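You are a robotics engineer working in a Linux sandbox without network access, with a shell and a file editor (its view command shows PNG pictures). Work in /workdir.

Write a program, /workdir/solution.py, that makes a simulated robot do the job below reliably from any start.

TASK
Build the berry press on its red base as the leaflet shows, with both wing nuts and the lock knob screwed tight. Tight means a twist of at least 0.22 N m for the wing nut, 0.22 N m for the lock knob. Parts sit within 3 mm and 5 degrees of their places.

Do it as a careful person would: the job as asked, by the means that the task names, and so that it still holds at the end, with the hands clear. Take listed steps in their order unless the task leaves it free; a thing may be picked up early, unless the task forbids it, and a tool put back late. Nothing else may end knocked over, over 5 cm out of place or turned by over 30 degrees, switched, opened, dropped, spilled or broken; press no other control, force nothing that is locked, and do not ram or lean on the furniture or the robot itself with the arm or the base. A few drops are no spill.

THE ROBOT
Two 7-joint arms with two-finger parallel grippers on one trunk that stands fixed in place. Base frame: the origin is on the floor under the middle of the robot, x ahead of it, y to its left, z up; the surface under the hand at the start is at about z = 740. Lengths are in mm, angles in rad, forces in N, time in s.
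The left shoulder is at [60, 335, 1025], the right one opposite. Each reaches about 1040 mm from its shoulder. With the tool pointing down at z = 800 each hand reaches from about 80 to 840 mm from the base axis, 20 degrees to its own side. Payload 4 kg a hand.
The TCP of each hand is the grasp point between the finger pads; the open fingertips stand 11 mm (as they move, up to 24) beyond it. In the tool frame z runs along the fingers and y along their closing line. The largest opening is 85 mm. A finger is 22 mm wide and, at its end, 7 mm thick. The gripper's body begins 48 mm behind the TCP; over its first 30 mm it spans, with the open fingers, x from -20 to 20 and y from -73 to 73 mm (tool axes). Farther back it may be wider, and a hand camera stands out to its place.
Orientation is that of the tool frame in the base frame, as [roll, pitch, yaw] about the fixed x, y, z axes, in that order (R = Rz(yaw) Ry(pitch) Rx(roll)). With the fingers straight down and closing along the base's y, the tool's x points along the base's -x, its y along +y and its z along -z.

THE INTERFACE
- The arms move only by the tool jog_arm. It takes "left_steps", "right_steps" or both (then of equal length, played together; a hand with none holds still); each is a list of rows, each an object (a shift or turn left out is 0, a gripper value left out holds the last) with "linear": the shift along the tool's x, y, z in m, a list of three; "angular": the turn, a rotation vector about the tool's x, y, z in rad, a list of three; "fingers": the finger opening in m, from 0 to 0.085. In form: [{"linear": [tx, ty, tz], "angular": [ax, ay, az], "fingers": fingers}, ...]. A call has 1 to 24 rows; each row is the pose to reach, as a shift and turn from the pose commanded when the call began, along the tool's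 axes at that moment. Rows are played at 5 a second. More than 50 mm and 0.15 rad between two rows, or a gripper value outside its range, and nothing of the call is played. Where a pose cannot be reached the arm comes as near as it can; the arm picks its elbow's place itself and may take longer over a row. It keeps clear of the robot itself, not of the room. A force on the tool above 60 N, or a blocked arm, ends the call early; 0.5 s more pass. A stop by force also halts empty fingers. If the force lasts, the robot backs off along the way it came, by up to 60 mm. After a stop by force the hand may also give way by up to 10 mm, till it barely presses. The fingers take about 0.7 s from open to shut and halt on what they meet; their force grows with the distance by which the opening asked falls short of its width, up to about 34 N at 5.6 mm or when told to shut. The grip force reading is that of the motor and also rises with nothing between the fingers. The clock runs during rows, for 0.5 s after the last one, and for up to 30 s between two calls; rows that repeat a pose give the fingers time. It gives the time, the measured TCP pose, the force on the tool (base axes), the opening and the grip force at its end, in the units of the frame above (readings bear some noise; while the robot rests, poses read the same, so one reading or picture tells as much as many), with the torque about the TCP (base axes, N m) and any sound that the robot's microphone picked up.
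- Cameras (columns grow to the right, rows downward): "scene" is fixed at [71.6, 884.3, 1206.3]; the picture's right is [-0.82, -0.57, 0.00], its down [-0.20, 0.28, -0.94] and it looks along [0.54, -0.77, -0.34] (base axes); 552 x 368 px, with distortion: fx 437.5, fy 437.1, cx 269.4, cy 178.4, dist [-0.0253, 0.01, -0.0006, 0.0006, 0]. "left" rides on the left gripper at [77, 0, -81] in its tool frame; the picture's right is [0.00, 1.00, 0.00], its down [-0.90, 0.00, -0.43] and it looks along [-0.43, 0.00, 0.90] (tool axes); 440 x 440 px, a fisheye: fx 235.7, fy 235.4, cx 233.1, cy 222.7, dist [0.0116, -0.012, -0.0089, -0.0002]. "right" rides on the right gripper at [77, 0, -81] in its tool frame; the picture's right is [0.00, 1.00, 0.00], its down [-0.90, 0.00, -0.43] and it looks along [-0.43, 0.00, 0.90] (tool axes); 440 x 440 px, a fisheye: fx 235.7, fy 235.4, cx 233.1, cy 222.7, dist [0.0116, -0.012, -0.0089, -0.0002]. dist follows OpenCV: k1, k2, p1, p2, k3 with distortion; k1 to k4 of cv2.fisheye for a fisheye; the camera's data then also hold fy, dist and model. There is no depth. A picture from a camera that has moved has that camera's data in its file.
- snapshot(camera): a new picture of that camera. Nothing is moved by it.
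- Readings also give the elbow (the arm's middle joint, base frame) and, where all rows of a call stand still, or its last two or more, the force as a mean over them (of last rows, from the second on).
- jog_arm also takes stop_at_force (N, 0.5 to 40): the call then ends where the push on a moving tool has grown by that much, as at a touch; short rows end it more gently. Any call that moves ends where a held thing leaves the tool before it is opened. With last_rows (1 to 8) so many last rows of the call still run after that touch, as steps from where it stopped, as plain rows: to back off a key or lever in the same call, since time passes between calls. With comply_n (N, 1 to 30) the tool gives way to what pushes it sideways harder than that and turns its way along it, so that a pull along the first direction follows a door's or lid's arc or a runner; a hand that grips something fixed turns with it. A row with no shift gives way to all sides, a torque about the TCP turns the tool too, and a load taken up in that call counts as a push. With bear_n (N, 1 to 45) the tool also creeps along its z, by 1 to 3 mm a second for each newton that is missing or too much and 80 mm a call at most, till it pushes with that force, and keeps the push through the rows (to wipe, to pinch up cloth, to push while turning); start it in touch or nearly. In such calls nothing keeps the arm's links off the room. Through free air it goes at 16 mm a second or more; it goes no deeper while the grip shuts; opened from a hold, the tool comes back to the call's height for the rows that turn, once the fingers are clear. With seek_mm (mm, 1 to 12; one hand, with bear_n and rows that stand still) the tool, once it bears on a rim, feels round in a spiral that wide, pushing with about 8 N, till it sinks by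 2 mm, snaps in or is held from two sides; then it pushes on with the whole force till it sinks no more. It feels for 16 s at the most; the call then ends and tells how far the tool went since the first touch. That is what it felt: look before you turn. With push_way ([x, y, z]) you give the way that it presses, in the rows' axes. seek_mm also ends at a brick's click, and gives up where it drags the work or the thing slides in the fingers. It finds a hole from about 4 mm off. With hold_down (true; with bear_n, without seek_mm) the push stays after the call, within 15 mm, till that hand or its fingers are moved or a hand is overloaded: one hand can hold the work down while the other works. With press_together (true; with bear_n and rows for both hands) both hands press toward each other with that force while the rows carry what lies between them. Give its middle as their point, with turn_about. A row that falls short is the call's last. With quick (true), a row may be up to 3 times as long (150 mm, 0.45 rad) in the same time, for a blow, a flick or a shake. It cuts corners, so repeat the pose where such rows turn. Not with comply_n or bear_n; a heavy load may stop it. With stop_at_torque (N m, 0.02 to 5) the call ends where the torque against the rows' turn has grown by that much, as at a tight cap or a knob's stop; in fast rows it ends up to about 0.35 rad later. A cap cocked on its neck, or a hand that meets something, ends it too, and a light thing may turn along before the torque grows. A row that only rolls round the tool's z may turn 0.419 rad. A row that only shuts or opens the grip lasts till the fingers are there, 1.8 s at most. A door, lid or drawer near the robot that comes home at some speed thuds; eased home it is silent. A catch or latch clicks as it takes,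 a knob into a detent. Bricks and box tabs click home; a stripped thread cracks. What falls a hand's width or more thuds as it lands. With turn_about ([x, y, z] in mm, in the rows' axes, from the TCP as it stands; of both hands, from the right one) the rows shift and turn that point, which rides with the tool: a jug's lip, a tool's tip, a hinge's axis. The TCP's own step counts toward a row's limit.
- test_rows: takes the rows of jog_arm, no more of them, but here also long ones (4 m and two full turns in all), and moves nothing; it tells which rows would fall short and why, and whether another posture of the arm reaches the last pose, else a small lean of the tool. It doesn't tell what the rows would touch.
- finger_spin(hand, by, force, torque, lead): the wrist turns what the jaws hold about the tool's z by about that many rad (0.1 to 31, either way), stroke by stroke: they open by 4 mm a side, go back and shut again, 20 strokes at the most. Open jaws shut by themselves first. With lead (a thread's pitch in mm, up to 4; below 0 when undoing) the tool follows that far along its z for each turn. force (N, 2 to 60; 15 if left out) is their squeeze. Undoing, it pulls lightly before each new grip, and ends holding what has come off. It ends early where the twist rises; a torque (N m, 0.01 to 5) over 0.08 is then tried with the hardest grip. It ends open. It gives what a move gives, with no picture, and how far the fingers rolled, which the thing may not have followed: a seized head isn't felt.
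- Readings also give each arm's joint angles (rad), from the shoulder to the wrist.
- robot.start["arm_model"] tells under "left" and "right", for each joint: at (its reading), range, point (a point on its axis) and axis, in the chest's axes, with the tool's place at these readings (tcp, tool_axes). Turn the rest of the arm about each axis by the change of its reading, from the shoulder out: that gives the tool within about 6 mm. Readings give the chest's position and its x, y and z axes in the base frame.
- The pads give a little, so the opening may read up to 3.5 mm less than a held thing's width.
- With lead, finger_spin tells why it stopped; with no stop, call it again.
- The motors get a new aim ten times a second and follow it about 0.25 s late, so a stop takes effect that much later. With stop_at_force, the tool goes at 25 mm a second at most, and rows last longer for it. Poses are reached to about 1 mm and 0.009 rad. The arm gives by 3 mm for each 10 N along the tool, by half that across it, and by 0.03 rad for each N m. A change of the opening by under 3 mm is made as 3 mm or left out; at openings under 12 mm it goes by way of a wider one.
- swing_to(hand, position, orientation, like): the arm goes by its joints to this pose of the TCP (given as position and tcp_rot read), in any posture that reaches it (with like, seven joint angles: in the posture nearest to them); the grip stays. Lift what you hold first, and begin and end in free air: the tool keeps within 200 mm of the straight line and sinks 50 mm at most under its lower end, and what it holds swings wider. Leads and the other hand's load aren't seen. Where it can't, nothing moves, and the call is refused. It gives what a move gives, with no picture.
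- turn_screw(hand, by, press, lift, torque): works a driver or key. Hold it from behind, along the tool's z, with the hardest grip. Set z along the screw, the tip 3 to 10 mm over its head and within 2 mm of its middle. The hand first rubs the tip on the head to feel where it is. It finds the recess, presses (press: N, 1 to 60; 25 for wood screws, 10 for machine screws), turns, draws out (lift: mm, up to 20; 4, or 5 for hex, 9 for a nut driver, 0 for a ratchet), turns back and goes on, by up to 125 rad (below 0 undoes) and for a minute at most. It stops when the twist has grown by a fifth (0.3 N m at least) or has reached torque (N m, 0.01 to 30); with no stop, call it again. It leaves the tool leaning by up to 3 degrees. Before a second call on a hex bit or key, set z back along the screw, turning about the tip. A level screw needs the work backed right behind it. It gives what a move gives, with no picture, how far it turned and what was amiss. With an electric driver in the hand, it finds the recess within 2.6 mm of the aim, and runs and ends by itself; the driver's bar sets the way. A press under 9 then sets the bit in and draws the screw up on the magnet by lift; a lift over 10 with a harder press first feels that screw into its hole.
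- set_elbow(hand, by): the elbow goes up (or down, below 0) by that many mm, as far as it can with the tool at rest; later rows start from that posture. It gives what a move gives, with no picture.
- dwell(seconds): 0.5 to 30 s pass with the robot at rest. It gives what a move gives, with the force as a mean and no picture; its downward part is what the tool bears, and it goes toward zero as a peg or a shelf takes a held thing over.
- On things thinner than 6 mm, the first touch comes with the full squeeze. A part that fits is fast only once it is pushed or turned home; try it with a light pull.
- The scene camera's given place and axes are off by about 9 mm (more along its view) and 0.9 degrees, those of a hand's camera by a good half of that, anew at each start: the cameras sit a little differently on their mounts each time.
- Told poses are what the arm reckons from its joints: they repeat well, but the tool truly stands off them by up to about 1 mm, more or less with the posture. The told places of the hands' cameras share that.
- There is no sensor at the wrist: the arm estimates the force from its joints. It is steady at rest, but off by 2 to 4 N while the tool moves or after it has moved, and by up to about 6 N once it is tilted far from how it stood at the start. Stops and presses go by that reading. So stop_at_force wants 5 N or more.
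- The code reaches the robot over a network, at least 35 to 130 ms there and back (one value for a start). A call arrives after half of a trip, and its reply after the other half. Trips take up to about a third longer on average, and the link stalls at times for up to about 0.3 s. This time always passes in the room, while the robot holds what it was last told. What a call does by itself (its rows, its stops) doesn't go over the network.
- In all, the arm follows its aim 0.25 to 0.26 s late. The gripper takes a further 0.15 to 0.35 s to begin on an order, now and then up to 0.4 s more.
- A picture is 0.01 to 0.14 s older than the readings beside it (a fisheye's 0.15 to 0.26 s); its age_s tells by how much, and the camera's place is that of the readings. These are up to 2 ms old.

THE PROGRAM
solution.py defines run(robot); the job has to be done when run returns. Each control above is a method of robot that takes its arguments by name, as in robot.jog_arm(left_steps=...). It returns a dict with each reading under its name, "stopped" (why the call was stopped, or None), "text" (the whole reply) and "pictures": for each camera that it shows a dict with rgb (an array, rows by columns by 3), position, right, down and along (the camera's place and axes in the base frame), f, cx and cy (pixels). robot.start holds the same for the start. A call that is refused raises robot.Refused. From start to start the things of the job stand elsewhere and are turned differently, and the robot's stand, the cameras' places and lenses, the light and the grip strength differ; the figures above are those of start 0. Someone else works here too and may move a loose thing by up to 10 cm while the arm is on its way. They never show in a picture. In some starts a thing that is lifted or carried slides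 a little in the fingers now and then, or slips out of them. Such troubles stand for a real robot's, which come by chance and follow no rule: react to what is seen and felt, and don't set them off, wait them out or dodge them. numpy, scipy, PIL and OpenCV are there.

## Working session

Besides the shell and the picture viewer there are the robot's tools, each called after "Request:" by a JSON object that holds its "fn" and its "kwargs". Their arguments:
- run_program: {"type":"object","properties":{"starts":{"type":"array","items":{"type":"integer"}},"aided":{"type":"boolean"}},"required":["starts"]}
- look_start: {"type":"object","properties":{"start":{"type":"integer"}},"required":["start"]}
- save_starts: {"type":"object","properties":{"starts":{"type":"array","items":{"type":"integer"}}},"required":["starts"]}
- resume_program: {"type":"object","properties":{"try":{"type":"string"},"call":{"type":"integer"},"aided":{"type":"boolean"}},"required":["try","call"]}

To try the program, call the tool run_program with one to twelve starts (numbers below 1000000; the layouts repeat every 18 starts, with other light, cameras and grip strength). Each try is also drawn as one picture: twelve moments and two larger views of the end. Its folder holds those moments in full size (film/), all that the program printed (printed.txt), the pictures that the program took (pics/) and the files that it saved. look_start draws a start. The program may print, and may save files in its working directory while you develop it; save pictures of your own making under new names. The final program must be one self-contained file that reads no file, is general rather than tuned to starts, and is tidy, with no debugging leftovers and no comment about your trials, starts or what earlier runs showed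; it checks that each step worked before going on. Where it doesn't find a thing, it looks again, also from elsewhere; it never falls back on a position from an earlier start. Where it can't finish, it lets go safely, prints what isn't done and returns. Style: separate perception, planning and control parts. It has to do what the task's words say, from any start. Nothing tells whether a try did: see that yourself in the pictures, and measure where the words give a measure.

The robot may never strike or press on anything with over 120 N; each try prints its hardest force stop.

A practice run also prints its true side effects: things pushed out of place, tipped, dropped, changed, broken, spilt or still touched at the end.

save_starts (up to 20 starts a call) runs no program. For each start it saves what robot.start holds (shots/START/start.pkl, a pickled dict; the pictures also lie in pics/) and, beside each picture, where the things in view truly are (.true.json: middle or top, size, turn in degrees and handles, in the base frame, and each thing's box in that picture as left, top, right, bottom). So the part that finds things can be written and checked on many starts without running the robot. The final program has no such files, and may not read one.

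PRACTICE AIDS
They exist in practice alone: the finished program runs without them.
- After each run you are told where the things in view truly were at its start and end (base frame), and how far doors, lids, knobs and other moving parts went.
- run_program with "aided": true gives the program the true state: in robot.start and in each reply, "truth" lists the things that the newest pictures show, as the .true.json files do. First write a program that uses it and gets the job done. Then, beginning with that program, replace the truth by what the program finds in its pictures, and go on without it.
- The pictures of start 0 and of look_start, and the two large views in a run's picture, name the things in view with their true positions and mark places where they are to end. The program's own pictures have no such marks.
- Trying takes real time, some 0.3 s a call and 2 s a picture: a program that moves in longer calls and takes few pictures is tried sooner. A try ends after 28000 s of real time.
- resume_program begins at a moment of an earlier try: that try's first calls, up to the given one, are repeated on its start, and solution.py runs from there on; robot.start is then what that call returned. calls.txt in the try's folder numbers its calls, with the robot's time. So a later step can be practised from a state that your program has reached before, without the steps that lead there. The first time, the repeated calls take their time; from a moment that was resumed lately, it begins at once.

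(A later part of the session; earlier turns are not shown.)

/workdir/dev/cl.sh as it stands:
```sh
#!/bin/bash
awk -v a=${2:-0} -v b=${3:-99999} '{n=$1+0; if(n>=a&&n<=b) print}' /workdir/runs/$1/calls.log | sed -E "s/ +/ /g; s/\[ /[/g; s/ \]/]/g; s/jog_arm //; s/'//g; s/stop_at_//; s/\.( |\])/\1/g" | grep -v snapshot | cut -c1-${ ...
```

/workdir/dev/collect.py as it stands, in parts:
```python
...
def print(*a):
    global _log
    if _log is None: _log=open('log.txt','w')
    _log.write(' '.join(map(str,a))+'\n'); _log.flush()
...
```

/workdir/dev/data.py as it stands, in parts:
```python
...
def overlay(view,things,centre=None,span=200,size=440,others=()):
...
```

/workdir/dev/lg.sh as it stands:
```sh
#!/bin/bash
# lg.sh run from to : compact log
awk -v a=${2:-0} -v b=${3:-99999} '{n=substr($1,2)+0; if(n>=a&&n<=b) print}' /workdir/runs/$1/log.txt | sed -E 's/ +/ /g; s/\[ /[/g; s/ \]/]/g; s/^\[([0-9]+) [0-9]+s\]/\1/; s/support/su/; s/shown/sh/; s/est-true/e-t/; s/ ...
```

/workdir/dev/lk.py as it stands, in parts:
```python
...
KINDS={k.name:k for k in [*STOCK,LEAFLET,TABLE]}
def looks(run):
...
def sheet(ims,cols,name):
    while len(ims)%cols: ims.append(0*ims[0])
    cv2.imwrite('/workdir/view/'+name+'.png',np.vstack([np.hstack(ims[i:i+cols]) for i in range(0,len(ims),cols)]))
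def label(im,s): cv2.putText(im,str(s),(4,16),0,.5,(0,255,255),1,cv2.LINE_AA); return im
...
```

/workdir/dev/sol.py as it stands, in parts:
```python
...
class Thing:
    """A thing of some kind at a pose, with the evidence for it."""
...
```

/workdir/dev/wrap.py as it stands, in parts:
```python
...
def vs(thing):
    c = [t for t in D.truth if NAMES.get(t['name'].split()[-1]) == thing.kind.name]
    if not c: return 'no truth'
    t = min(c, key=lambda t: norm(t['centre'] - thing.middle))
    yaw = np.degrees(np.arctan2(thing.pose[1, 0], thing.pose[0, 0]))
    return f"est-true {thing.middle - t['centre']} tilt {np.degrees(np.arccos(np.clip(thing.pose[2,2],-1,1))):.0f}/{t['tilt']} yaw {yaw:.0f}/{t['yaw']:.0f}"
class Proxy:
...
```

```bash
cd /workdir; cat src/b_models.py | sed -n 60,190p
```

```text
def stave_kind():
    body = [oblong(-6, 6, -18, 18, z) for z in (-53.5, 53.5)]
    ends = [oblong(-4, 4, -16, 16, z) for z in (-57.5, 57.5)]
    shape = Shape([np.vstack(body + ends)]) + lines(ends[0], 5, True) + lines(ends[1], 5, True)
    shape = sum((lines(pair) for pair in zip(*body)), shape + lines(body[0], 7, True) + lines(body[1], 7, True))
    over = pose(turn=X * np.pi)
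    leans = [(Y * 0.13, 0), (Y * 0.27, 0), (Y * 0.43, 0), (X * 0.4, 0), (X * 0.9, 0),
             (Y * 0, 12), (Y * 0.15, 12), (Y * 0, 23), (Y * 0, 32)]
    return Kind('stave', shape, 'oak', lattice([0], [-11, 11], np.linspace(-48, 48, 6)),
                rests=[Y * np.pi / 2, X * np.pi / 2, (0, 0, 0)], leans=leans, twins=[HALF_TURN, over, over @ HALF_TURN])


def hoop_kind():
    shape = (tube(54.5, 71.5, 19, 23, 24) + tube(69, 72.3, 0, 19, 24)
             + ring(54.5, 23) + ring(71.5, 23) + ring(72.3, 0, 10))
    return Kind('hoop', shape, 'steel', circle(63, 22, 12), round=True)


def sleeve_kind():
    wall = drum(46.5, 0, 125)
    shape = tube(43, 46.5, 0, 125, 24) + Shape(marks=wall.marks, rounds=wall.rounds) + ring(43, 125) + ring(43, 0)
    return Kind('sleeve', shape, None, np.vstack([circle(44.7, z, 6) for z in (5, 120)]), rests=[(0, 0, 0), Y * np.pi / 2],
                twins=[pose(Z * 125, X * np.pi)], round=True)


def plunger_kind():
    stem = drum(15.3, 15, 125)
    shape = drum(41.7, 0, 15, sides=24) + Shape(stem.solids, rounds=stem.rounds) + drum(16, 125, 128, 3)
    return Kind('plunger', shape, 'steel', circle(7, 128, 4), rests=[(0, 0, 0), Y * 1.8], round=True)


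def crossbar_kind():
    holes = ring(4.3, 31, 2).moved(pose([POST_X, 0, 0])).repeated(2)
    spindle = (drum(7, 0, 16) + drum(14, 31, 37, 3) + drum(7, 37, 66) + drum(11, 66, 70, 3)
               + box(-5, 5, -5, 5, 70, 85) + drum(3, 85, 99, 3))
    core = lattice([-90, -65, -40, 40, 65, 90, -117, 117], [-7, 7], [25])
    return Kind('crossbar', box(-121, 121, -15, 15, 16, 31, 7) + holes + spindle, 'red', core,
                rests=[(0, 0, 0), X * np.pi / 2], twins=[HALF_TURN],
                leans=[(X * 0, 10), (X * 0.25, 6), (X * 0.6, 0), (Y * 0.13, 0)])


def nut_kind():
    outline = [(8.6, 3.4), (18.5, 8.1), (21.8, 20.7), (16.8, 24.5), (8.4, 13)]
    faces = [[[x, y, z] for x, z in outline] for y in (-1.7, 1.7)]
    wing = Shape([np.vstack(faces)]) + lines(faces[0], 2.5) + lines(faces[1], 2.5)
    shape = drum(9.2, 0, 13, 2.5, 16) + ring(4.5, 0, 2.5) + ring(4.5, 13, 2.5) + wing.repeated(2)
    core = [[x * s, 0, z] for x, z in ((5, 3), (6, 9), (13, 10), (16, 14), (17, 19)) for s in (-1, 1)]
    on_side = [(pose(turn=X * np.pi / 2) @ pose(turn=Z * roll))[:3, :3] for roll in (0, NUT_ROLL, -NUT_ROLL)]
    return Kind('wing nut', shape, 'brass', core, rests=[*on_side, (0, 0, 0), X * np.pi], twins=[HALF_TURN])


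def handle_kind():
    rod = along_x(drum(3.8, 11.5, 50), 9.25)
    arm = Shape(rod.solids, rounds=rod.rounds) + ball(9, [58, 0, 9.25])
    hole = lines(oblong(-5.2, 5.2, -5.2, 5.2, 0), 3, True) + lines(oblong(-5.2, 5.2, -5.2, 5.2, 18.5), 3, True)
    core = np.vstack([lattice([-8, 8], [-8, 8], [12]), lattice([-61, -55, 55, 61], [-3, 3], [9.25])])
    over = pose([0, 0, 18.5], X * np.pi)
    return Kind('handle', box(-11.5, 11.5, -11.5, 11.5, 0, 18.5, 4) + hole + arm.repeated(2), 'black', core,
                rests=[(0, 0, 0), X * np.pi / 2], twins=[HALF_TURN, over, over @ HALF_TURN])


def knob_kind():
    dome = Shape([np.vstack([circle(14.4, 24.1, 12), circle(7, 27.5, 12)])])
    core = np.vstack([circle(10, 20, 6), [[0, 0, 20], [0, 0, 5]]])
    return Kind('lock knob', drum(7.7, 0, 13.8, 3) + drum(14.4, 13.8, 24.1, 3) + dome, 'black', core,
                rests=[(0, 0, 0), X * np.pi, Y * 1.12], round=True)


def rack_kind():
    socket = box(-12.5, 12.5, -24.4, 24.4, 9.6, 31.6).plain()
    socket += lines(oblong(-12.5, 12.5, -24.4, 24.4, 31.6), 9, True) + lines(oblong(-7.3, 7.3, -19.3, 19.3, 31.6), 9, True)
    sockets = (socket.moved(pose(at)) for at in lattice([-63, -21, 21, 63], [-34, 34], [0]))
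    return Kind('rack', sum(sockets, box(-81.5, 81.5, -62, 62, 0, 9.6, 12)), None,
                lattice([-70, 0, 70], [-50, 0, 50], [5]), twins=[HALF_TURN])


def rest_kind():
    shape = box(-81, 81, -24, 24, 0, 5) + box(59, 81, -24, 24, 5, 25).repeated(2)
    return Kind('rest', shape, None, lattice([-70, -25, 25, 70], [-18, 18], [3]), twins=[HALF_TURN])


def leaflet_kind():
    sheet = pose([0, 0, 19], Y * 0.59)
    edges = lines([[0, -210, 150], [0, -210, 0], [0, 210, 0], [0, 210, 150]], 15).moved(sheet)
    stand = np.vstack([oblong(0, 170, -210, 210, 0), carry(sheet, lattice([0], [-210, 210], [0, 297]))])
    return Kind('leaflet', Shape([stand]) + edges, 'steel', carry(sheet, lattice([0], [-200, -105, 0, 105, 200], [8, 95])))


def table_kind():
    x, y = TABLE_HALF
    strips = lines([[-x, 560, 0], [x, 560, 0]], 15).repeated(2)
    return Kind('table', box(-x, x, -y, y, -30, 0).plain() + lines(oblong(-x, x, -y, y, 0), 15, True) + strips, None, [0, 0, -9])


BASE, STAVE, HOOP, SLEEVE, PLUNGER = base_kind(), stave_kind(), hoop_kind(), sleeve_kind(), plunger_kind()
CROSSBAR, NUT, HANDLE, KNOB = crossbar_kind(), nut_kind(), handle_kind(), knob_kind()
RACK, REST, LEAFLET, TABLE = rack_kind(), rest_kind(), leaflet_kind(), table_kind()
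FRAME = Kind('frame', BASE.shape + CROSSBAR.shape.moved(pose(Z * BAR_HEIGHT)), 'red', BASE.core)
STOCK = {BASE: 1, HOOP: 1, CROSSBAR: 1, SLEEVE: 1, PLUNGER: 1, RACK: 1, HANDLE: 1, KNOB: 1, NUT: 2, STAVE: 8, REST: 1}


def fingertip(width):
    """How far the fingertips stand beyond the TCP at this opening."""
    return np.sqrt(57.5 ** 2 - (37 - (85.4 - width) / 2) ** 2) - 33


def finger_links(width):
    """One finger's links as (y, z) end points with their half widths in x."""
    y, tip = width / 2, fingertip(width)
    elbow = np.interp(width, [0, 36, 56, 85], [55, 60, 62, 62]), np.interp(width, [0, 36, 56, 85], [-62, -72, -77, -87])
    return [((y + 13, tip - 42), (y + 26, tip - 50), 14), ((y + 26, tip - 52), elbow, 14),
            ((13, -77), (y + 7.5, tip - 44.5), 19.5), (elbow, (31, -84), 14)]


@functools.lru_cache(maxsize=None)
def gripper_shape(width):
    """The part of the gripper that can hide things from a camera, in the tool frame."""
    y, tip = width / 2, fingertip(width)
    solids = [lattice([-11, 11], [y, y + 7], [tip - 37.5, tip]), lattice([-8, 8], [y + 6, y + 13.5], [tip - 45, tip - 6])]
    for a, b, half in finger_links(width):
        solids.append(np.array([[x, end[0] + dy, end[1] + dz] for x in (-half, half) for end in (a, b)
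                                for dy, dz, _ in circle(6.5, 0, 6)]))
    palm = np.vstack([oblong(-15, 15, -23, 23, -48), oblong(-22, 22, -42, 42, -80), oblong(-38, 38, -42, 42, -105)])
    return Shape(solids).repeated(2) + Shape([palm]) + drum(45, -330, -105).plain()
```

```bash
cd /workdir; grep -n "^def \|^class " src/c_perception.py; awk '/^def fit_in_hand/,0' src/c_perception.py
```

```text
22:def told_pose(picture):
27:def tint_of(name, channels):
42:class View:
127:def settle_on_edges(jacobian, offsets, weights, width, prior, pull):
140:def calibrate_mount(pictures):
169:def camera_pose(picture, tool, mount):
174:class Thing:
262:class Flat:
314:class Evidence:
377:def top_lines(kind, rest, most=56):
387:def yaws_of(kind, rest, step):
402:def nearest_views(views, point, most=5):
408:def clashes(thing, others):
422:def best_fit(kind, T, views, others, widths=(2.5, 1.5, 1, 0.7)):
438:def shake(thing, others, rounds):
449:def plausible(kind, T, table, others):
456:def least_score(kind):
461:def find_things(views, window, half, cell, wanted, table, known):
485:def find_leaflet(views, table):
492:def guess_table(pictures):
529:def level_poses(thing):
540:def laid_level(thing):
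544:def settle(thing, others):
556:def refit(thing, views, others):
569:def fit_standing(kind, T, views, others):
578:def most_likely(kind, T, views, others, steady, loose, guesses, axes=np.eye(3)):
591:def fit_in_hand(kind, T, tool, pinch, view, others, doubt):
601:def fit_on_seat(kind, T, views, others):
609:def fit_on_thread(kind, T, sink, views, others):
616:def misfit(kind, T, wanted):
def fit_in_hand(kind, T, tool, pinch, view, others, doubt):
    """Fit a held thing that was last known at T; it may have slid, or swung about the pinched spot.
    The knob's tilt does not show from above, and its weight has no lever."""
    steady = doubt * np.array([1, 0.6, 1, 0.008, 0.008, 0.008])
    loose = np.array([3, 0.6, 3, 0.03, 0.1, 0.03]) * np.repeat([1, {KNOB: 0.05, NUT: 3}.get(kind, 1)], 3)
    swings = (0,) if kind is KNOB else (0, 0.15, -0.15, 0.35, -0.35, 0.6, -0.6)
    guesses = [shifted(turned(T, swing * tool[:3, 1], pinch), -Z * slide) for swing in swings for slide in (0, 6)]
    return most_likely(kind, T, [view], others, steady, loose, guesses[1:], tool[:3, :3])


def fit_on_seat(kind, T, views, others):
    """Fit a part that ought to sit at T, but may have stuck higher up or aslant."""
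    middle, spin = carry(T, kind.middle), 0.25 if kind is NUT else 0.02
    guesses = [shifted(T, Z * up) for up in (4, 8, 13, 19)]
    guesses += [shifted(turned(T, 0.12 * axis, middle), Z * 0.1 * kind.radius) for axis in (T[:3, 0], -T[:3, 0], T[:3, 1], -T[:3, 1])]
    return most_likely(kind, T, views, others, [1, 1, 0.8, 0.008, 0.008, spin], [3, 3, 4, 0.08, 0.08, spin + 0.1], guesses)


def fit_on_thread(kind, T, sink, views, others):
    """Fit a nut or knob that was put on at T, however far it has been screwed down since."""
    guesses = [shifted(T, -Z * sink * share) @ pose(turn=Z * k * np.pi / 8) for k in range(1 if kind.round else 8) for share in (0, 0.5, 1)]
    fits = [Thing(kind, guess).fit(views, [1, 1, 2, 0.008, 0.008, 0.2], others, CLOSE_WIDTHS[1:]) for guess in guesses]
    return max(fits, key=lambda fit: fit.score)


def misfit(kind, T, wanted):
    """How far a thing at T is from the wanted pose, as a share of what still counts as the same place."""
    turn = turn_between(wanted, T) * [1, 1, not (kind.round or kind is NUT)]
    return max(norm(carry(T, kind.middle) - carry(wanted, kind.middle)) / 3, norm(turn) / 0.07)
```

```bash
cd /workdir; for s in 3007 3008 3009 3010 3011 3014 3015 3017; do echo "== $s"; grep -B3 "MISHAP" runs/014_start$s/log.txt | grep -v "^--" | sed -E 's/ +/ /g; s/\[ /[/g; s/ \]/]/g; s/^\[([0-9]+) [0-9]+s\]/\1/; s/support/su/; s/shown/sh/; s/est-true/e-t/; s/\.( |\])/\1/g' | awk '/MISHAP the lock knob is not screwed/{skip=1} {a[NR]=$0} END{for(i=1;i<=NR;i++) if(a[i] !~ /thread|turns|screwed home|no truth/) print a[i]}' | cut -c1-135; done
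```

```text
== 3007
150 STATE stave cpu 31
150 FETCH stave at [775.3 441.4 746] left tilt 30 w 36 cost 2.5 direct True slide [0 0 0]
154 confirm moved 0.6 turn 0.2 e-t [-0.1 0.1 0] tilt 90/90 yaw -36/-149
157 MISHAP something is in the way at the stave
== 3008
233 STATE stave cpu 41
233 FETCH stave at [489.1 453.3 746] right tilt 38 w 36 cost 3.3 direct True slide [0 0 0]
239 confirm moved 0.4 turn 0.1 e-t [0.1 -0.3 0] tilt 90/90 yaw 35/-27
244 MISHAP the grasp of the stave failed
908 press su 0.62 sh 0.45 moved [-0.9 0.1 -0.1] e-t [0.3 -0.6 0.4] tilt 0/0 yaw -90/-90
== 3009
72 HEMMED stave [657.5 135.4 751.9]
72 SHOVE stave at [739.4 -46.5 746] right tilt 34 slide [62.2 62.2 0] to [783.2 -18.4 746]
78 confirm moved 1.5 turn 0.2 e-t [0.9 0.6 -0] tilt 90/90 yaw 112/-126
81 MISHAP something is in the way at the stave
431 press su 0.59 sh 0.44 moved [0.5 -0.1 0.6] e-t [0.6 0.8 0.6] tilt 0/0 yaw -90/-90
435 SEEK 8 
438 in hand su 0.67 sh 0.84 moved [-7.1 0.9 -0.7] turn [-0.9 -0.7 -0.4] e-t [-2.1 -0.7 -0.4] tilt 1/0 yaw -133/47
439 MISHAP the stave does not go in
592 press su 0.38 sh 0.27 moved [0.3 0.4 -0.5] e-t [0.9 0.8 -0.5] tilt 0/0 yaw -90/-90
596 SEEK 8 
599 in hand su 0.54 sh 0.62 moved [-1.1 -0.8 0.6] turn [-0.3 -0.1 -0.2] e-t [3.8 -7.2 -8.6] tilt 1/6 yaw 120/-157
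600 MISHAP the sleeve does not go in
673 release at [624.8 -29 964.5] tool tilt 13 F [-1.1 1.8 -1.3]
679 on seat su 0.68 sh 0.95 views 1 misfit 1.03 moved [0.9 -2.9 0.1] e-t [-0.9 0.7 0.6] tilt 0/0 yaw -90/-90
685 on seat su 0.63 sh 0.95 views 3 misfit 1.05 moved [1 -3 0.5] e-t [-0.8 0.6 1] tilt 0/0 yaw -90/-90
685 MISHAP the crossbar is not seated
== 3010
91 SHOVE stave at [759.4 58.4 746] left tilt 34 slide [81.3 -33.7 0] to [797.9 47.3 746]
95 confirm moved 0.6 turn 0.3 e-t [-1.2 -0.8 0] tilt 90/90 yaw 1/-24
102 SEARCH NEAR [797.9 47.3 746]
110 MISHAP halted on the way (None)
763 STATE wing nut cpu 82
763 FETCH wing nut at [781.7 -358.6 749.2] right tilt 8 w 43.6 cost 4.8 direct True slide [0 0 0]
767 confirm moved 0.5 turn 0.5 e-t [0.5 -0.1 0.2] tilt 90/90 yaw -83/-83
772 MISHAP the grasp of the wing nut failed
783 missing {}
783 FETCH wing nut at [787.6 -419.5 749.3] right tilt 8 w 42.0 cost 6.0 direct True slide [0 0 0]
787 confirm moved 0.7 turn 0.2 e-t [-0.2 -0.2 0.3] tilt 90/90 yaw -97/-97
794 MISHAP the grasp of the wing nut failed
796 SEARCH NEAR [787.8 -420.2 749.3]
805 missing {}
805 SHOVE wing nut at [809.3 -422 752.3] right tilt 20 slide [-128 0 0] to [689.3 -422 752.3]
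809 MISHAP the wing nut is not where it was
== 3011
415 STATE stave cpu 61
415 FETCH hoop at [497.8 269.7 751.5] left tilt 0 w 19 cost 0.2 direct True slide [0 0 0]
420 confirm moved 0.4 turn 0.0 e-t [0.8 1.1 0.5] tilt 0/0 yaw 0/171
423 MISHAP something is in the way at the hoop
883 press su 0.63 sh 0.43 moved [0.4 -0.9 -0.6] e-t [0.6 -0.5 -0.1] tilt 0/0 yaw -3/177
== 3014
568 release at [674 68.3 963.5] tool tilt 25 F [1.3 0.7 -2]
574 on seat su 0.67 sh 0.95 views 1 misfit 1.23 moved [0.7 -3.6 0.3] e-t [-0.1 -0.5 0.8] tilt 0/0 yaw -90/-90
580 on seat su 0.64 sh 0.96 views 3 misfit 1.19 moved [0.7 -3.5 0.5] e-t [-0.1 -0.3 1] tilt 0/0 yaw -90/-90
580 MISHAP the crossbar is not seated
924 press su 0.62 sh 0.48 moved [0.2 -1.2 0.1] e-t [0.4 -1.2 0.6] tilt 0/0 yaw -90/-90
== 3015
149 STATE stave cpu 35
149 FETCH stave at [558.3 408.6 746] left tilt 30 w 36 cost 2.8 direct True slide [0 0 0]
156 confirm moved 0.4 turn 0.4 e-t [0.5 -0.7 0] tilt 90/90 yaw 69/-116
164 MISHAP the stave did not come up
903 press su 0.75 sh 0.43 moved [-0.7 -1.6 0.1] e-t [0.2 -0.5 0.6] tilt 0/0 yaw -179/0
== 3017
238 in hand su 0.62 sh 0.74 moved [0.1 0.1 0.1] turn [0 -0 -0] e-t [-0.6 1.1 1.3] tilt 4/179 yaw -88/93
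238 press su 0.73 sh 0.76 moved [0 0.3 0.6] e-t [0.4 0.5 0.6] tilt 0/0 yaw -87/-86
244 in hand su 0.80 sh 0.67 moved [-15.4 -2.2 12.8] turn [-1.3 -1 -0.9] e-t [0.8 19.6 9.5] tilt 1/178 yaw -85/93
245 MISHAP the stave does not go in
```

```bash
cd /workdir; c() { echo "== $1"; dev/cl.sh 014_start$1 $2 $3 215 | grep -v dwell | sed -E 's/M\[[^]]*\] //; s/ q7 [-0-9.]+//'; }; c 3007 155 158; c 3009 79 82; c 3011 421 424; c 3008 240 245; c 3015 157 165; c 3010 768 773; c 3010 788 795; c 3010 108 111
```

```text
== 3007
155 255.3 l 1 p[707 471.7 806.7] F[-1.3 -0.5 0.5] w49.7/0.0 
156 257.6 {force: 12} l 1 p[725.2 464.3 775.1] F[-3.8 0.7 4.2] w50.0/1.0 
157 258.8 {force: 12} l 3 p[727.1 462.3 774.4] F[-7.6 0.5 13.1] w50.8/3.8 
158 260.2 {force: 20} l 3 p[717.6 465.6 782] F[-1.5 0 1] w49.7/0.0 
== 3009
79 154.8 r 1 p[736.5 -117.9 806.3] F[-1.9 -0.8 2.6] w0.0/17.4 
80 157.0 {force: 12} r 1 p[748 -97.7 775.4] F[-3 -1.1 6.8] w0.0/17.3 
81 158.1 {force: 12} r 3 p[750.1 -96.3 774.4] F[-5 -2.7 13.2] w0.0/17.8 
82 159.5 {force: 20} r 3 p[742.3 -105.2 783.2] F[-0.4 -0.6 1.6] w0.0/17.0 
== 3011
421 642.0 l 1 p[558.2 286.7 824.8] F[1.4 1.6 0] w30.9/0.2 
422 644.2 {force: 12} l 1 p[559 285.8 786.3] F[-0.5 1.2 4.6] w30.9/0.4 
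423 645.8 {force: 12} l 3 p[559.1 286.1 786.3] F[-0.2 2 2.8] w30.9/0.1 stopped in row 3 (left hand): the force on the tool changed by as much as was asked; the commanded pose now li
424 647.3 {force: 20} l 3 p[558.9 286 806.2] F[0.3 1.4 0.3] w30.9/0.1 
== 3008
240 386.7 r 1 p[426.4 402.7 804.7] F[-2.6 -0.6 -0.9] w50.4/0.1 
241 389.7 {force: 12} r 1 p[442.3 416.7 768.1] F[-1.4 0.9 0.8] w50.4/0.0 
242 390.6 {force: 12} r 2 p[447.2 419.9 766.4] F[-2.1 0.9 0.9] w50.4/0.0 
243 392.2 r 2 p[447.3 419.9 767.2] F[-2.1 1 0.4] w0.0/24.8 
244 393.9 r 2 p[447.3 419.9 767.2] F[-1.8 0.9 0.5] w49.6/0.0 
245 395.3 {force: 20} r 3 p[437.4 412.9 782.9] F[-2.3 -0.1 -0.7] w49.6/0.0 
== 3015
157 242.0 l 1 p[539.7 335.4 806.3] F[1.3 1.2 0.4] w50.2/0.0 
158 244.2 {force: 12} l 1 p[545 355.6 772.6] F[1.5 0.5 1.3] w50.2/0.1 
159 245.1 {force: 12} l 2 p[545.2 357.6 767.3] F[1.7 0.5 0.9] w50.2/0.1 
160 246.7 l 2 p[545.2 357.6 767.3] F[1.8 0.4 1] w36.0/27.8 
161 247.7 l 2 p[545.2 357.6 767.3] F[1.8 0.5 0.9] w36.0/27.8 
162 249.0 {force: 25} l 4 p[545.7 358 783] F[0.6 0.6 -2.1] w36.0/0.0 
163 249.7 l 2 p[544.6 357.8 801.2] F[0.7 0.4 -1.2] w0.0/22.2 stopped in row 1 (left hand): the held thing left the tool; the commanded pose is now the measured one
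== 3010
768 1255.7 r 1 p[769 -361.4 809.3] F[0.8 1 -1] w53.7/0.2 
769 1257.8 {force: 12} r 1 p[774.4 -359.3 770.5] F[0.2 1.5 0] w53.7/0.0 
770 1259.0 {force: 12} r 3 p[775.8 -359.9 764.1] F[1.2 0.6 0] w53.7/0.1 
771 1260.8 r 2 p[775.4 -359.3 765.1] F[2.3 1.1 2.4] w0.0/26.1 
772 1262.5 r 2 p[775.6 -359.7 764.2] F[1.3 0.2 -0.7] w54.0/0.0 
773 1263.9 {force: 20} r 3 p[772.4 -360.6 784.2] F[0.7 0.9 -0.7] w54.0/0.0 
== 3010
788 1286.5 r 1 p[774.7 -418.6 808.1] F[0.2 -0.3 -1.6] w54.0/0.0 
789 1288.7 {force: 12} r 1 p[781.3 -418.9 771.2] F[0.6 0.5 0.3] w54.0/0.0 
790 1289.9 {force: 12} r 3 p[781.5 -419.8 764.2] F[0.4 0.6 0.3] w54.0/0.1 
791 1290.7 r 1 p[781.3 -420.2 763.3] F[1.3 0.7 0.3] w54.0/0.2 
792 1292.6 r 2 p[781.4 -419.6 765.3] F[0.7 -0.5 3.1] w3.9/28.9 
793 1293.6 r 2 p[781.4 -419.6 765.3] F[0.8 -0.6 3.1] w3.9/28.8 
794 1295.1 r 2 p[781.6 -419.3 763.2] F[0.6 0.4 0] w54.3/0.0 
795 1296.5 {force: 20} r 3 p[778.6 -419.2 783.7] F[0.4 0.5 -0.3] w54.3/0.1 
== 3010
109 197.4 l 18 p[190.8 546.9 1095.6] F[0.3 -1.1 1.3] w85.2/0.1 
110 202.6 r 22 p[791.6 -126.9 864.1] F[-0.3 -0.2 -0.3] w85.2/0.0 
111 210.4 r 20 p[190.1 -545.4 1093.8] F[1.2 0.1 -0.1] w85.2/0.0 
```

```bash
cd /workdir; dev/lg.sh 014_start3009 395 470 | cut -c1-130;  dev/lg.sh 014_start3009 560 690 | cut -c1-130
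```

```text
402 in hand su 0.69 sh 0.85 moved [-0.7 0.6 1] turn [0.1 0 0.1] e-t [-1.7 -0.1 -1.2] tilt 90/90 yaw -127/18
406 in hand su 0.56 sh 0.86 moved [-0.3 0.1 0] turn [-0 0 0] e-t [-0.8 0.7 0.2] tilt 0/0 yaw -135/45
410 in hand su 0.65 sh 0.88 moved [3.5 -0.1 0.9] turn [0.3 2.3 0.1] e-t [-0.8 0.8 1] tilt 2/0 yaw -136/45
410 press su 0.60 sh 0.44 moved [-0.5 0.9 0.5] e-t [0.4 1 0.5] tilt 0/0 yaw -90/-90
413 SEEK 4 
416 in hand su 0.50 sh 0.85 moved [0.7 0.2 0.5] turn [-0 0 0.1] e-t [-1.1 0.2 -1.8] tilt 1/3 yaw -135/46
420 in hand su 0.56 sh 0.94 moved [0.7 0.2 -0.5] turn [-0.1 0.1 0.1] e-t [-1.5 0.1 -2.7] tilt 0/3 yaw -134/48
420 press su 0.60 sh 0.44 moved [-0.1 -0.3 0.7] e-t [0.2 0.8 0.7] tilt 0/0 yaw -90/-90
424 SEEK 6 
427 in hand su 0.63 sh 0.81 moved [2.5 -1.1 -6.4] turn [-0.3 -0 0.2] e-t [-3.9 -4.1 -4.5] tilt 1/1 yaw -133/48
431 in hand su 0.63 sh 0.88 moved [0 0.1 0.2] turn [0 0 -0] e-t [-3.8 -3.5 -4.2] tilt 0/0 yaw -133/48
431 press su 0.59 sh 0.44 moved [0.5 -0.1 0.6] e-t [0.6 0.8 0.6] tilt 0/0 yaw -90/-90
435 SEEK 8 
438 in hand su 0.67 sh 0.84 moved [-7.1 0.9 -0.7] turn [-0.9 -0.7 -0.4] e-t [-2.1 -0.7 -0.4] tilt 1/0 yaw -133/47
439 MISHAP the stave does not go in
440 SET DOWN
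444 in hand su 0.65 sh 0.84 moved [-0.6 -0.4 0.6] turn [-0.1 -0.1 0.1] e-t [-1.5 0.3 1] tilt 0/1 yaw -120/61
446 release at [643.9 470.7 798.4] tool tilt 62 F [-0.7 -0.7 3.5]
452 confirm moved 1.5 turn 0.4 e-t [-0.5 1.4 0.5] tilt 0/0 yaw -120/60
452 FETCH stave at [644.5 471.4 797.5] left tilt 10 w 12 cost 0.0 direct True slide [0 0 0]
457 confirm moved 1.5 turn 0.5 e-t [0.3 0.3 0.5] tilt 0/0 yaw -119/60
467 in hand su 0.69 sh 0.88 moved [0.6 0.2 1.3] turn [0.5 0.6 0] e-t [1 0.3 -0.4] tilt 1/0 yaw -119/61
566 in hand su 0.56 sh 0.64 moved [-0.7 1 -0.9] turn [-0.2 0.2 -0.1] e-t [-0.7 -0.4 -0.2] tilt 0/1 yaw 113/-158
570 in hand su 0.76 sh 0.64 moved [-0 -0.2 0.1] turn [0.1 0.2 0] e-t [-0.6 -0.2 -1.1] tilt 0/0 yaw 120/-152
570 press su 0.49 sh 0.27 moved [-0 0.6 -0.4] e-t [0.5 0 -0.4] tilt 0/0 yaw -90/-90
574 SEEK 4 
577 in hand su 0.56 sh 0.60 moved [-13.5 -0 9.6] turn [1.7 -6.9 0.8] e-t [1 -7.7 -7.8] tilt 7/7 yaw 121/-154
581 in hand su 0.56 sh 0.60 moved [-0.5 -0.2 4.9] turn [1.2 1 0.5] e-t [1.3 -9.1 -9.5] tilt 7/9 yaw 121/-154
581 press su 0.46 sh 0.28 moved [0 0.4 -0.5] e-t [0.5 0.4 -0.5] tilt 0/0 yaw -90/-90
585 SEEK 6 
588 in hand su 0.53 sh 0.59 moved [-0.2 0.6 -1.9] turn [0.1 0.1 0.1] e-t [1.4 -7.7 -9.1] tilt 2/7 yaw 120/-157
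592 in hand su 0.56 sh 0.59 moved [0.1 -0.3 -0.2] turn [-0.2 -0 -0.1] e-t [1.5 -7.3 -8.3] tilt 1/7 yaw 120/-157
592 press su 0.38 sh 0.27 moved [0.3 0.4 -0.5] e-t [0.9 0.8 -0.5] tilt 0/0 yaw -90/-90
596 SEEK 8 
599 in hand su 0.54 sh 0.62 moved [-1.1 -0.8 0.6] turn [-0.3 -0.1 -0.2] e-t [3.8 -7.2 -8.6] tilt 1/6 yaw 120/-157
600 MISHAP the sleeve does not go in
605 in hand su 0.67 sh 0.58 moved [4.2 -4.6 -7.3] turn [2.7 1.7 1.5] e-t [1.1 -0.5 -1.7] tilt 4/4 yaw 150/-127
605 press su 0.55 sh 0.25 moved [0.2 -0.5 -0] e-t [1.2 0.5 -0] tilt 0/0 yaw -90/-90
612 in hand su 0.72 sh 0.55 moved [0.4 0.1 -0.8] turn [-0.3 0.1 -0.1] e-t [0.6 -0.8 -1.7] tilt 0/0 yaw 150/-127
612 release at [624.6 -29.8 848.3] tool tilt 28 F [-0.4 1 2.9]
618 on seat su 0.86 sh 0.78 views 1 misfit 0.35 moved [-1 -0.3 0.2] e-t [0.2 0.4 0.7] tilt 0/0 yaw 150/-128
618 STATE sleeve cpu 103
618 FETCH plunger at [718.8 -403.8 804] right tilt 12 w 31 cost -0.7 direct True slide [0 0 0]
622 confirm moved 1.3 turn 0.0 e-t [-0.3 1.3 -0] tilt 0/0 yaw 2/-106
632 in hand su 0.43 sh 0.88 moved [-1.8 0.7 2.5] turn [-0.3 -0.3 -0.1] e-t [-1.1 1 -2.2] tilt 0/0 yaw -103/-106
636 in hand su 0.58 sh 0.88 moved [2.8 -0.2 -0.4] turn [0.2 1.6 0.1] e-t [0.3 1.5 -1.6] tilt 2/1 yaw -60/-63
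636 press su 0.62 sh 0.33 moved [-0.6 -0.1 -0.2] e-t [0.6 0.5 -0.2] tilt 0/0 yaw -90/-90
643 in hand su 0.61 sh 0.70 moved [-0.7 0.3 -0] turn [-0.3 0 -0] e-t [-0.7 0.7 -2] tilt 0/1 yaw -60/-63
643 release at [624.3 -30.3 845] tool tilt 11 F [-1 1.4 1.2]
649 on seat su 0.78 sh 1.00 views 1 misfit 0.28 moved [0.1 -0.7 0.4] e-t [0.7 2 0.4] tilt 1/0 yaw -60/-63
649 STATE plunger cpu 105
649 FETCH crossbar at [492 -310.7 799.9] right tilt 12 w 10 cost -0.7 direct True slide [0 0 0]
653 confirm moved 0.9 turn 0.1 e-t [-0.7 0.5 0.9] tilt 0/0 yaw 92/-88
663 in hand su 0.66 sh 0.79 moved [-0.5 -0.4 0.3] turn [-0.6 -0.1 -0.3] e-t [-0.4 1.3 0.3] tilt 0/0 yaw -87/-88
667 in hand su 0.59 sh 0.82 moved [0.4 -0 2.8] turn [-0.1 0.3 -0.2] e-t [0.3 1.7 2.5] tilt 0/1 yaw -90/-90
667 press su 0.54 sh 0.20 moved [-0.4 2.8 -0.3] e-t [0.3 3.4 -0.3] tilt 0/0 yaw -89/-90
670 SEEK 4 it sank and bears again, or i
673 in hand su 0.63 sh 0.77 moved [-0.7 0.5 1] turn [-0.5 -0.1 0] e-t [-0.2 1 0.5] tilt 1/1 yaw -90/-90
673 release at [624.8 -29 964.5] tool tilt 13 F [-1.1 1.8 -1.3]
679 on seat su 0.68 sh 0.95 views 1 misfit 1.03 moved [0.9 -2.9 0.1] e-t [-0.9 0.7 0.6] tilt 0/0 yaw -90/-90
685 on seat su 0.63 sh 0.95 views 3 misfit 1.05 moved [1 -3 0.5] e-t [-0.8 0.6 1] tilt 0/0 yaw -90/-90
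685 MISHAP the crossbar is not seated
685 FETCH crossbar at [625.2 -29.4 964] right tilt 12 w 10 cost -4.6 direct True slide [0 0 0]
689 confirm moved 0.1 turn 0.0 e-t [-0.8 0.6 1.1] tilt 0/0 yaw -90/-90
```

```bash
cd /workdir; l() { echo "== $1"; dev/lg.sh 014_start$1 $2 $3 | grep -E "FETCH|SHOVE|confirm|MISHAP|missing|in hand" | cut -c1-120; }; l 3007 150 200; l 3009 72 125; l 3011 415 450; l 3008 233 275; l 3015 149 200;  l 3010 805 870; l 3017 225 270
```

```text
== 3007
150 FETCH stave at [775.3 441.4 746] left tilt 30 w 36 cost 2.5 direct True slide [0 0 0]
154 confirm moved 0.6 turn 0.2 e-t [-0.1 0.1 0] tilt 90/90 yaw -36/-149
157 MISHAP something is in the way at the stave
167 missing {}
167 FETCH stave at [466.1 454.8 746] left tilt 20 w 36 cost 2.7 direct True slide [0 0 0]
171 confirm moved 0.9 turn 0.0 e-t [-0.3 -0.9 0] tilt 90/90 yaw -127/-45
181 in hand su 0.74 sh 0.84 moved [-0.2 0.8 -0.1] turn [0.1 -0.6 -0.1] e-t [0.6 0.1 0.8] tilt 90/90 yaw -4/41
185 in hand su 0.72 sh 0.84 moved [0.1 -0.1 0.3] turn [0 -0 0] e-t [-0.2 0.2 0.3] tilt 0/1 yaw 91/-89
189 in hand su 0.81 sh 0.83 moved [-0.2 -0 -0.1] turn [0 -0.1 0] e-t [-0.2 0.5 -0] tilt 0/0 yaw 91/-89
195 in hand su 0.76 sh 0.73 moved [0.1 -0.1 -0.2] turn [-0 -0.1 -0] e-t [-0.1 0.4 0.2] tilt 0/0 yaw 90/-90
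== 3009
72 confirm moved 2.0 turn 0.9 e-t [-1.5 2.1 0.5] tilt 0/180 yaw 121/-60
72 SHOVE stave at [739.4 -46.5 746] right tilt 34 slide [62.2 62.2 0] to [783.2 -18.4 746]
78 confirm moved 1.5 turn 0.2 e-t [0.9 0.6 -0] tilt 90/90 yaw 112/-126
81 MISHAP something is in the way at the stave
92 missing {}
92 FETCH stave at [777.6 -71.6 746] left tilt 30 w 36 cost 5.3 direct None slide [0 0 0]
96 confirm moved 1.2 turn 0.2 e-t [-0.8 0.2 -0] tilt 90/90 yaw 164/63
106 in hand su 0.60 sh 0.83 moved [-1.2 0.5 1.4] turn [0.2 -0.3 -0.2] e-t [-0.6 -0.5 -0.4] tilt 90/90 yaw -19/-101
110 in hand su 0.72 sh 0.86 moved [2 0.1 4.8] turn [0.2 0.5 0.3] e-t [-0.3 -0.3 -0.2] tilt 1/0 yaw 90/-90
118 confirm moved 1.2 turn 6.4 e-t [-0.6 -1.7 -0.5] tilt 0/0 yaw 84/-90
118 SHOVE stave at [657.5 135.4 751.9] left tilt 20 slide [-28 0 0] to [637.5 135.4 751.9]
122 confirm moved 1.8 turn 2.0 e-t [-1 -0.2 -0.7] tilt 89/88 yaw 96/90
== 3011
415 FETCH hoop at [497.8 269.7 751.5] left tilt 0 w 19 cost 0.2 direct True slide [0 0 0]
420 confirm moved 0.4 turn 0.0 e-t [0.8 1.1 0.5] tilt 0/0 yaw 0/171
423 MISHAP something is in the way at the hoop
434 missing {}
434 FETCH hoop at [516.8 346.2 751.5] left tilt 0 w 19 cost 0.2 direct True slide [0 0 0]
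438 confirm moved 1.3 turn 0.0 e-t [-1.3 0.5 0.5] tilt 0/0 yaw 0/176
448 in hand su 0.75 sh 0.73 moved [-0.4 0.2 0.7] turn [-0 -0.1 0] e-t [-1.5 0.4 0.3] tilt 0/0 yaw -165/176
== 3008
233 FETCH stave at [489.1 453.3 746] right tilt 38 w 36 cost 3.3 direct True slide [0 0 0]
239 confirm moved 0.4 turn 0.1 e-t [0.1 -0.3 0] tilt 90/90 yaw 35/-27
244 MISHAP the grasp of the stave failed
256 missing {}
256 FETCH stave at [593.1 419.4 746] left tilt 20 w 36 cost 3.3 direct False slide [0 0 0]
260 confirm moved 1.2 turn 0.2 e-t [-0.1 -1 -0] tilt 90/90 yaw -23/47
270 in hand su 0.70 sh 0.84 moved [-0.9 0.6 -0.1] turn [-0.2 -0.2 0.1] e-t [-0.9 0.1 0.4] tilt 90/90 yaw -4/-134
275 in hand su 0.59 sh 0.86 moved [0.2 -0 0] turn [-0 0.1 0.1] e-t [-0.5 -0.4 -0.4] tilt 0/180 yaw 120/-60
== 3015
149 FETCH stave at [558.3 408.6 746] left tilt 30 w 36 cost 2.8 direct True slide [0 0 0]
156 confirm moved 0.4 turn 0.4 e-t [0.5 -0.7 0] tilt 90/90 yaw 69/-116
164 MISHAP the stave did not come up
176 missing {}
176 FETCH stave at [843.4 311 746] left tilt 30 w 36 cost 2.7 direct True slide [0 0 0]
180 confirm moved 0.7 turn 0.0 e-t [-1.1 0.3 0] tilt 90/90 yaw -92/3
190 in hand su 0.67 sh 0.85 moved [0 0.2 -1.1] turn [0.3 0.3 -0.3] e-t [-0.3 0.7 0.2] tilt 90/90 yaw 92/-156
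195 in hand su 0.76 sh 0.86 moved [-3.2 0.3 4.3] turn [0.1 -2.8 0.5] e-t [1 -0.6 0.8] tilt 3/175 yaw 91/-89
199 in hand su 0.79 sh 0.86 moved [0 -0 0] turn [0 0 0] e-t [0.5 -1 1.2] tilt 0/178 yaw 91/-89
== 3010
805 missing {}
805 SHOVE wing nut at [809.3 -422 752.3] right tilt 20 slide [-128 0 0] to [689.3 -422 752.3]
809 MISHAP the wing nut is not where it was
824 missing {}
824 SHOVE wing nut at [809.3 -422.2 752.3] right tilt 34 slide [-128 0 0] to [689.3 -422.2 752.3]
829 confirm moved 1.0 turn 0.6 e-t [0.6 0.7 0.2] tilt 0/0 yaw 174/-5
848 missing {}
848 FETCH wing nut at [704.5 -406.1 752.3] right tilt 24 w 43.6 cost 0.9 direct True slide [0 0 0]
852 confirm moved 0.6 turn 0.4 e-t [-0.6 -0.6 0.3] tilt 0/0 yaw 93/-87
862 in hand su 0.74 sh 0.99 moved [0.6 0.4 -0.9] turn [-0.1 -0.1 -0.2] e-t [-0.4 -0.3 0.2] tilt 0/0 yaw -87/-87
866 in hand su 0.70 sh 0.99 moved [-0 -0.1 0] turn [0.1 0.1 -0] e-t [-0.3 -0.6 1] tilt 0/1 yaw -73/-73
== 3017
228 in hand su 0.81 sh 0.67 moved [0 0.1 -0.1] turn [0 0 -0] e-t [-0.1 15.2 3.8] tilt 1/180 yaw -85/94
234 in hand su 0.67 sh 0.70 moved [9.8 1.5 -11.6] turn [1 4.4 0.9] e-t [-0.4 1 1.2] tilt 4/179 yaw -88/93
238 in hand su 0.62 sh 0.74 moved [0.1 0.1 0.1] turn [0 -0 -0] e-t [-0.6 1.1 1.3] tilt 4/179 yaw -88/93
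244 in hand su 0.80 sh 0.67 moved [-15.4 -2.2 12.8] turn [-1.3 -1 -0.9] e-t [0.8 19.6 9.5] tilt 1/178 yaw -85/93
245 MISHAP the stave does not go in
254 in hand su 0.69 sh 0.85 moved [15 2.1 -13.8] turn [0.7 3.5 0.7] e-t [0.5 0.2 1.6] tilt 3/179 yaw -133/47
258 in hand su 0.68 sh 0.86 moved [0.3 0 -0.3] turn [0 0 -0] e-t [0.2 0.2 1.1] tilt 0/176 yaw -132/48
264 in hand su 0.72 sh 0.61 moved [1.4 0.7 -4.2] turn [0.3 4.6 1.1] e-t [0.1 0.9 1.6] tilt 4/178 yaw -130/50
270 FETCH stave at [475.6 345.3 746] left tilt 20 w 36 cost 4.0 direct False slide [0 0 0]
```

```bash
cd /workdir; c() { echo "== $1"; dev/cl.sh 014_start$1 $2 $3 300 | grep -v dwell | sed -E 's/M\[[^]]*\] //; s/ q7 [-0-9.]+//; s/push_way[^}]*//'; }; c 3009 406 436; c 3009 570 586; awk '/^def fit_standing/,/^def fit_in_hand/' src/c_perception.py; awk '/^def base_kind/,/^def stave_kind/' src/b_models.py; grep -h SEEK runs/014_*/log.txt | awk '{print $4,$5,$6,$7,$8}' | sort | uniq -c
```

```text
== 3009
407 695.5 {force: 9} l 3 p[568.5 -86 925.7] F[0 0.9 -0.3] w36.0/21.2 
411 698.9 l 1 p[567.9 -87.9 922.5] F[0.4 0.2 0.9] w36.0/21.7 
412 700.9 {force: 10} l 7 p[568 -87.5 916.3] F[-0.6 -1 9.6] w36.0/21.6 
413 717.7 {bear_n: 8, seek_mm: 4, } l 3 p[567.7 -88 913.9] F[0.8 -1.4 6.2] w36.0/22.0 
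417 721.1 l 2 p[566.9 -85.6 923.5] F[0.5 0.4 0.1] w36.0/21.9 
421 724.3 l 1 p[568.6 -88.2 923.4] F[0.3 1 1.3] w36.0/21.2 
422 726.3 {force: 10} l 7 p[567.8 -86.9 914.1] F[-0.9 -1 7.3] w36.0/21.6 
423 727.6 {force: 10} l 2 p[568.9 -86.8 914.1] F[-0.4 -0.1 3.3] w36.0/21.9 stopped in row 2 (left hand): the force on the tool changed by as much as was asked; the commanded pose now li
424 744.8 {bear_n: 8, seek_mm: 6, } l 3 p[574.2 -85.5 912.1] F[-4 1.9 8.5] w36.0/21.8 
428 748.2 l 2 p[574.5 -85.7 924.7] F[0 -0.6 -0.4] w36.0/21.5 
432 751.5 l 1 p[572.4 -82.5 923.8] F[-0.1 -0.1 0.9] w36.0/21.5 
433 753.5 {force: 10} l 7 p[571.7 -81.2 912.3] F[-0.2 -1.9 6.5] w36.0/21.4 
434 754.5 {force: 10} l 2 p[572.8 -81.2 911.8] F[-1.1 -0.4 14.4] w36.0/21.9 
435 771.2 {bear_n: 8, seek_mm: 8, } l 3 p[576.3 -85.6 909.6] F[-1.2 3.4 7.6] w36.0/21.7 
== 3009
571 955.9 r 1 p[596 5.4 1046.7] F[-1.4 1.3 2.7] w4.4/19.5 
572 957.8 {force: 10} r 7 p[596.4 4.7 1036.7] F[-1.8 0.7 7.6] w4.0/19.2 
573 959.2 {force: 10} r 14 p[597.1 4.9 1036.2] F[-0.8 -0.5 2.9] w4.0/19.2 stopped in row 4 (right hand): the force on the tool changed by as much as was asked; the commanded pose now l
574 976.3 {bear_n: 8, seek_mm: 4, } r 3 p[597.5 3 1036.3] F[0.2 2.3 9.3] w3.6/18.2 
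578 981.0 r 4 p[595.6 4.3 1061.3] F[-0.5 -0.3 1.7] w3.6/18.6 
582 984.7 r 1 p[591 7.8 1061.9] F[0.2 0 2.3] w3.2/17.9 
583 986.7 {force: 10} r 7 p[590 9 1048.1] F[-0.7 -0.5 2.4] w3.2/17.7 
584 988.3 {force: 10} r 13 p[591.3 8.5 1041] F[-1.6 -0.7 4.3] w3.2/17.4 stopped in row 5 (right hand): the force on the tool changed by as much as was asked; the commanded pose now l
585 1005.5 {bear_n: 8, seek_mm: 6, } r 3 p[584.6 5.2 1035.7] F[0.2 0.2 7.3] w3.2/18.0 
def fit_standing(kind, T, views, others):
    """Fit a part of the press that was last known at T, but may have been nudged along the table."""
    best = Thing(kind, T).fit(views, [2, 2, 0.6, 0.002, 0.002, 0.01], others, CLOSE_WIDTHS[1:])
    if best.support < 0.5 and best.shown > 0.12:
        fits = [Thing(kind, shifted(T, by)).fit(views, LEVEL, others, CLOSE_WIDTHS) for by in (*circle(6, 0, 4), *circle(14, 0, 8))]
        best = max([fit for fit in fits if fit.support > max(best.support + 0.12, 0.5)] or [best], key=lambda fit: fit.support)
    return best


def most_likely(kind, T, views, others, steady, loose, guesses, axes=np.eye(3)):
    """Fit a thing that ought to be at T, give or take `steady`; another pose has to fit clearly better."""
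    best = Thing(kind, T).fit(views, steady, others, CLOSE_WIDTHS[2:], axes)
    needed = best.support + 0.08
    for guess in [T, *guesses]:
        if best.support < 0.72:
            other = Thing(kind, guess).fit(views, loose, others, CLOSE_WIDTHS, axes)
            if other.support > needed and other.shown > 0.3:
                best, needed = other, other.support + 0.02
    best.views = views
    return best


def fit_in_hand(kind, T, tool, pinch, view, others, doubt):
def base_kind():
    tan = np.tan(np.pi / 8)
    side = [[[r, s * r * tan, z] for r, s in ((47.4, -1), (47.4, 1), (67.2, 1), (67.2, -1))] for z in (FLOOR, SLOT_TOP)]
    slot = (Shape([np.vstack(side)]) + lines(side[1][:2]) + lines(side[1][2:])
            + lines(oblong(50.7, 63.2, -18.3, 18.3, SLOT_TOP), 5, True))
    tray = drum(87, 33, FLOOR, sides=24).plain() + tube(82.7, 87, FLOOR, 52) + ring(82.7, 52, 8) + ring(87, 52, 8)
    post = drum(8, 50, POST_SHOULDER, 8) + drum(3.6, POST_SHOULDER, POST_TOP, 3)
    post = post.moved(pose([POST_X, 0, 0])) + box(84, 122, -14, 14, 30, 50).plain()
    leg = Shape([np.vstack([circle(10.5, 0, 8) + 97 * X, oblong(57, 79, -10, 10, 33)])]).moved(pose(turn=Z * np.pi / 4))
    lip = np.array([[-16, -84, 38], [-9, -109, 37], [9, -109, 37], [16, -84, 38]], float)
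    spout = Shape([np.vstack([lip, lip - 6 * Z])]) + lines(lip)
    core = np.vstack([circle(65, 60, 8), lattice([-118, -94, 94, 118], [-9, 9], [45]), lattice([-5, 5], [-104, -96], [35])])
    shape = slot.repeated(8) + tray + post.repeated(2) + leg.repeated(4) + spout
    return Kind('base', shape, 'red', core)


def stave_kind():
      8 4    
      9 4 it sank and bears
      2 6    
      1 6 it sank and bears
      2 8    
```

```bash
cd /workdir/dev; cat > v6.py <<'E'
from lk import *
run=sys.argv[1]; calls=list(map(int,sys.argv[2:])); ims=[]
for L in looks(run):
    if L['call'] in calls or L['call']-1 in calls or L['call']+1 in calls:
        th=[Thing(KINDS[L['load'][0]],L['tool']@L['load'][1])] if L['load'] else []
        ims.append(label(overlay(L['view'],th),L['call']))
sheet(ims,3,'a'); print(len(ims))
E
python3 v6.py 014_start3009 410 416 427 570 577 581
```

```text
6
```

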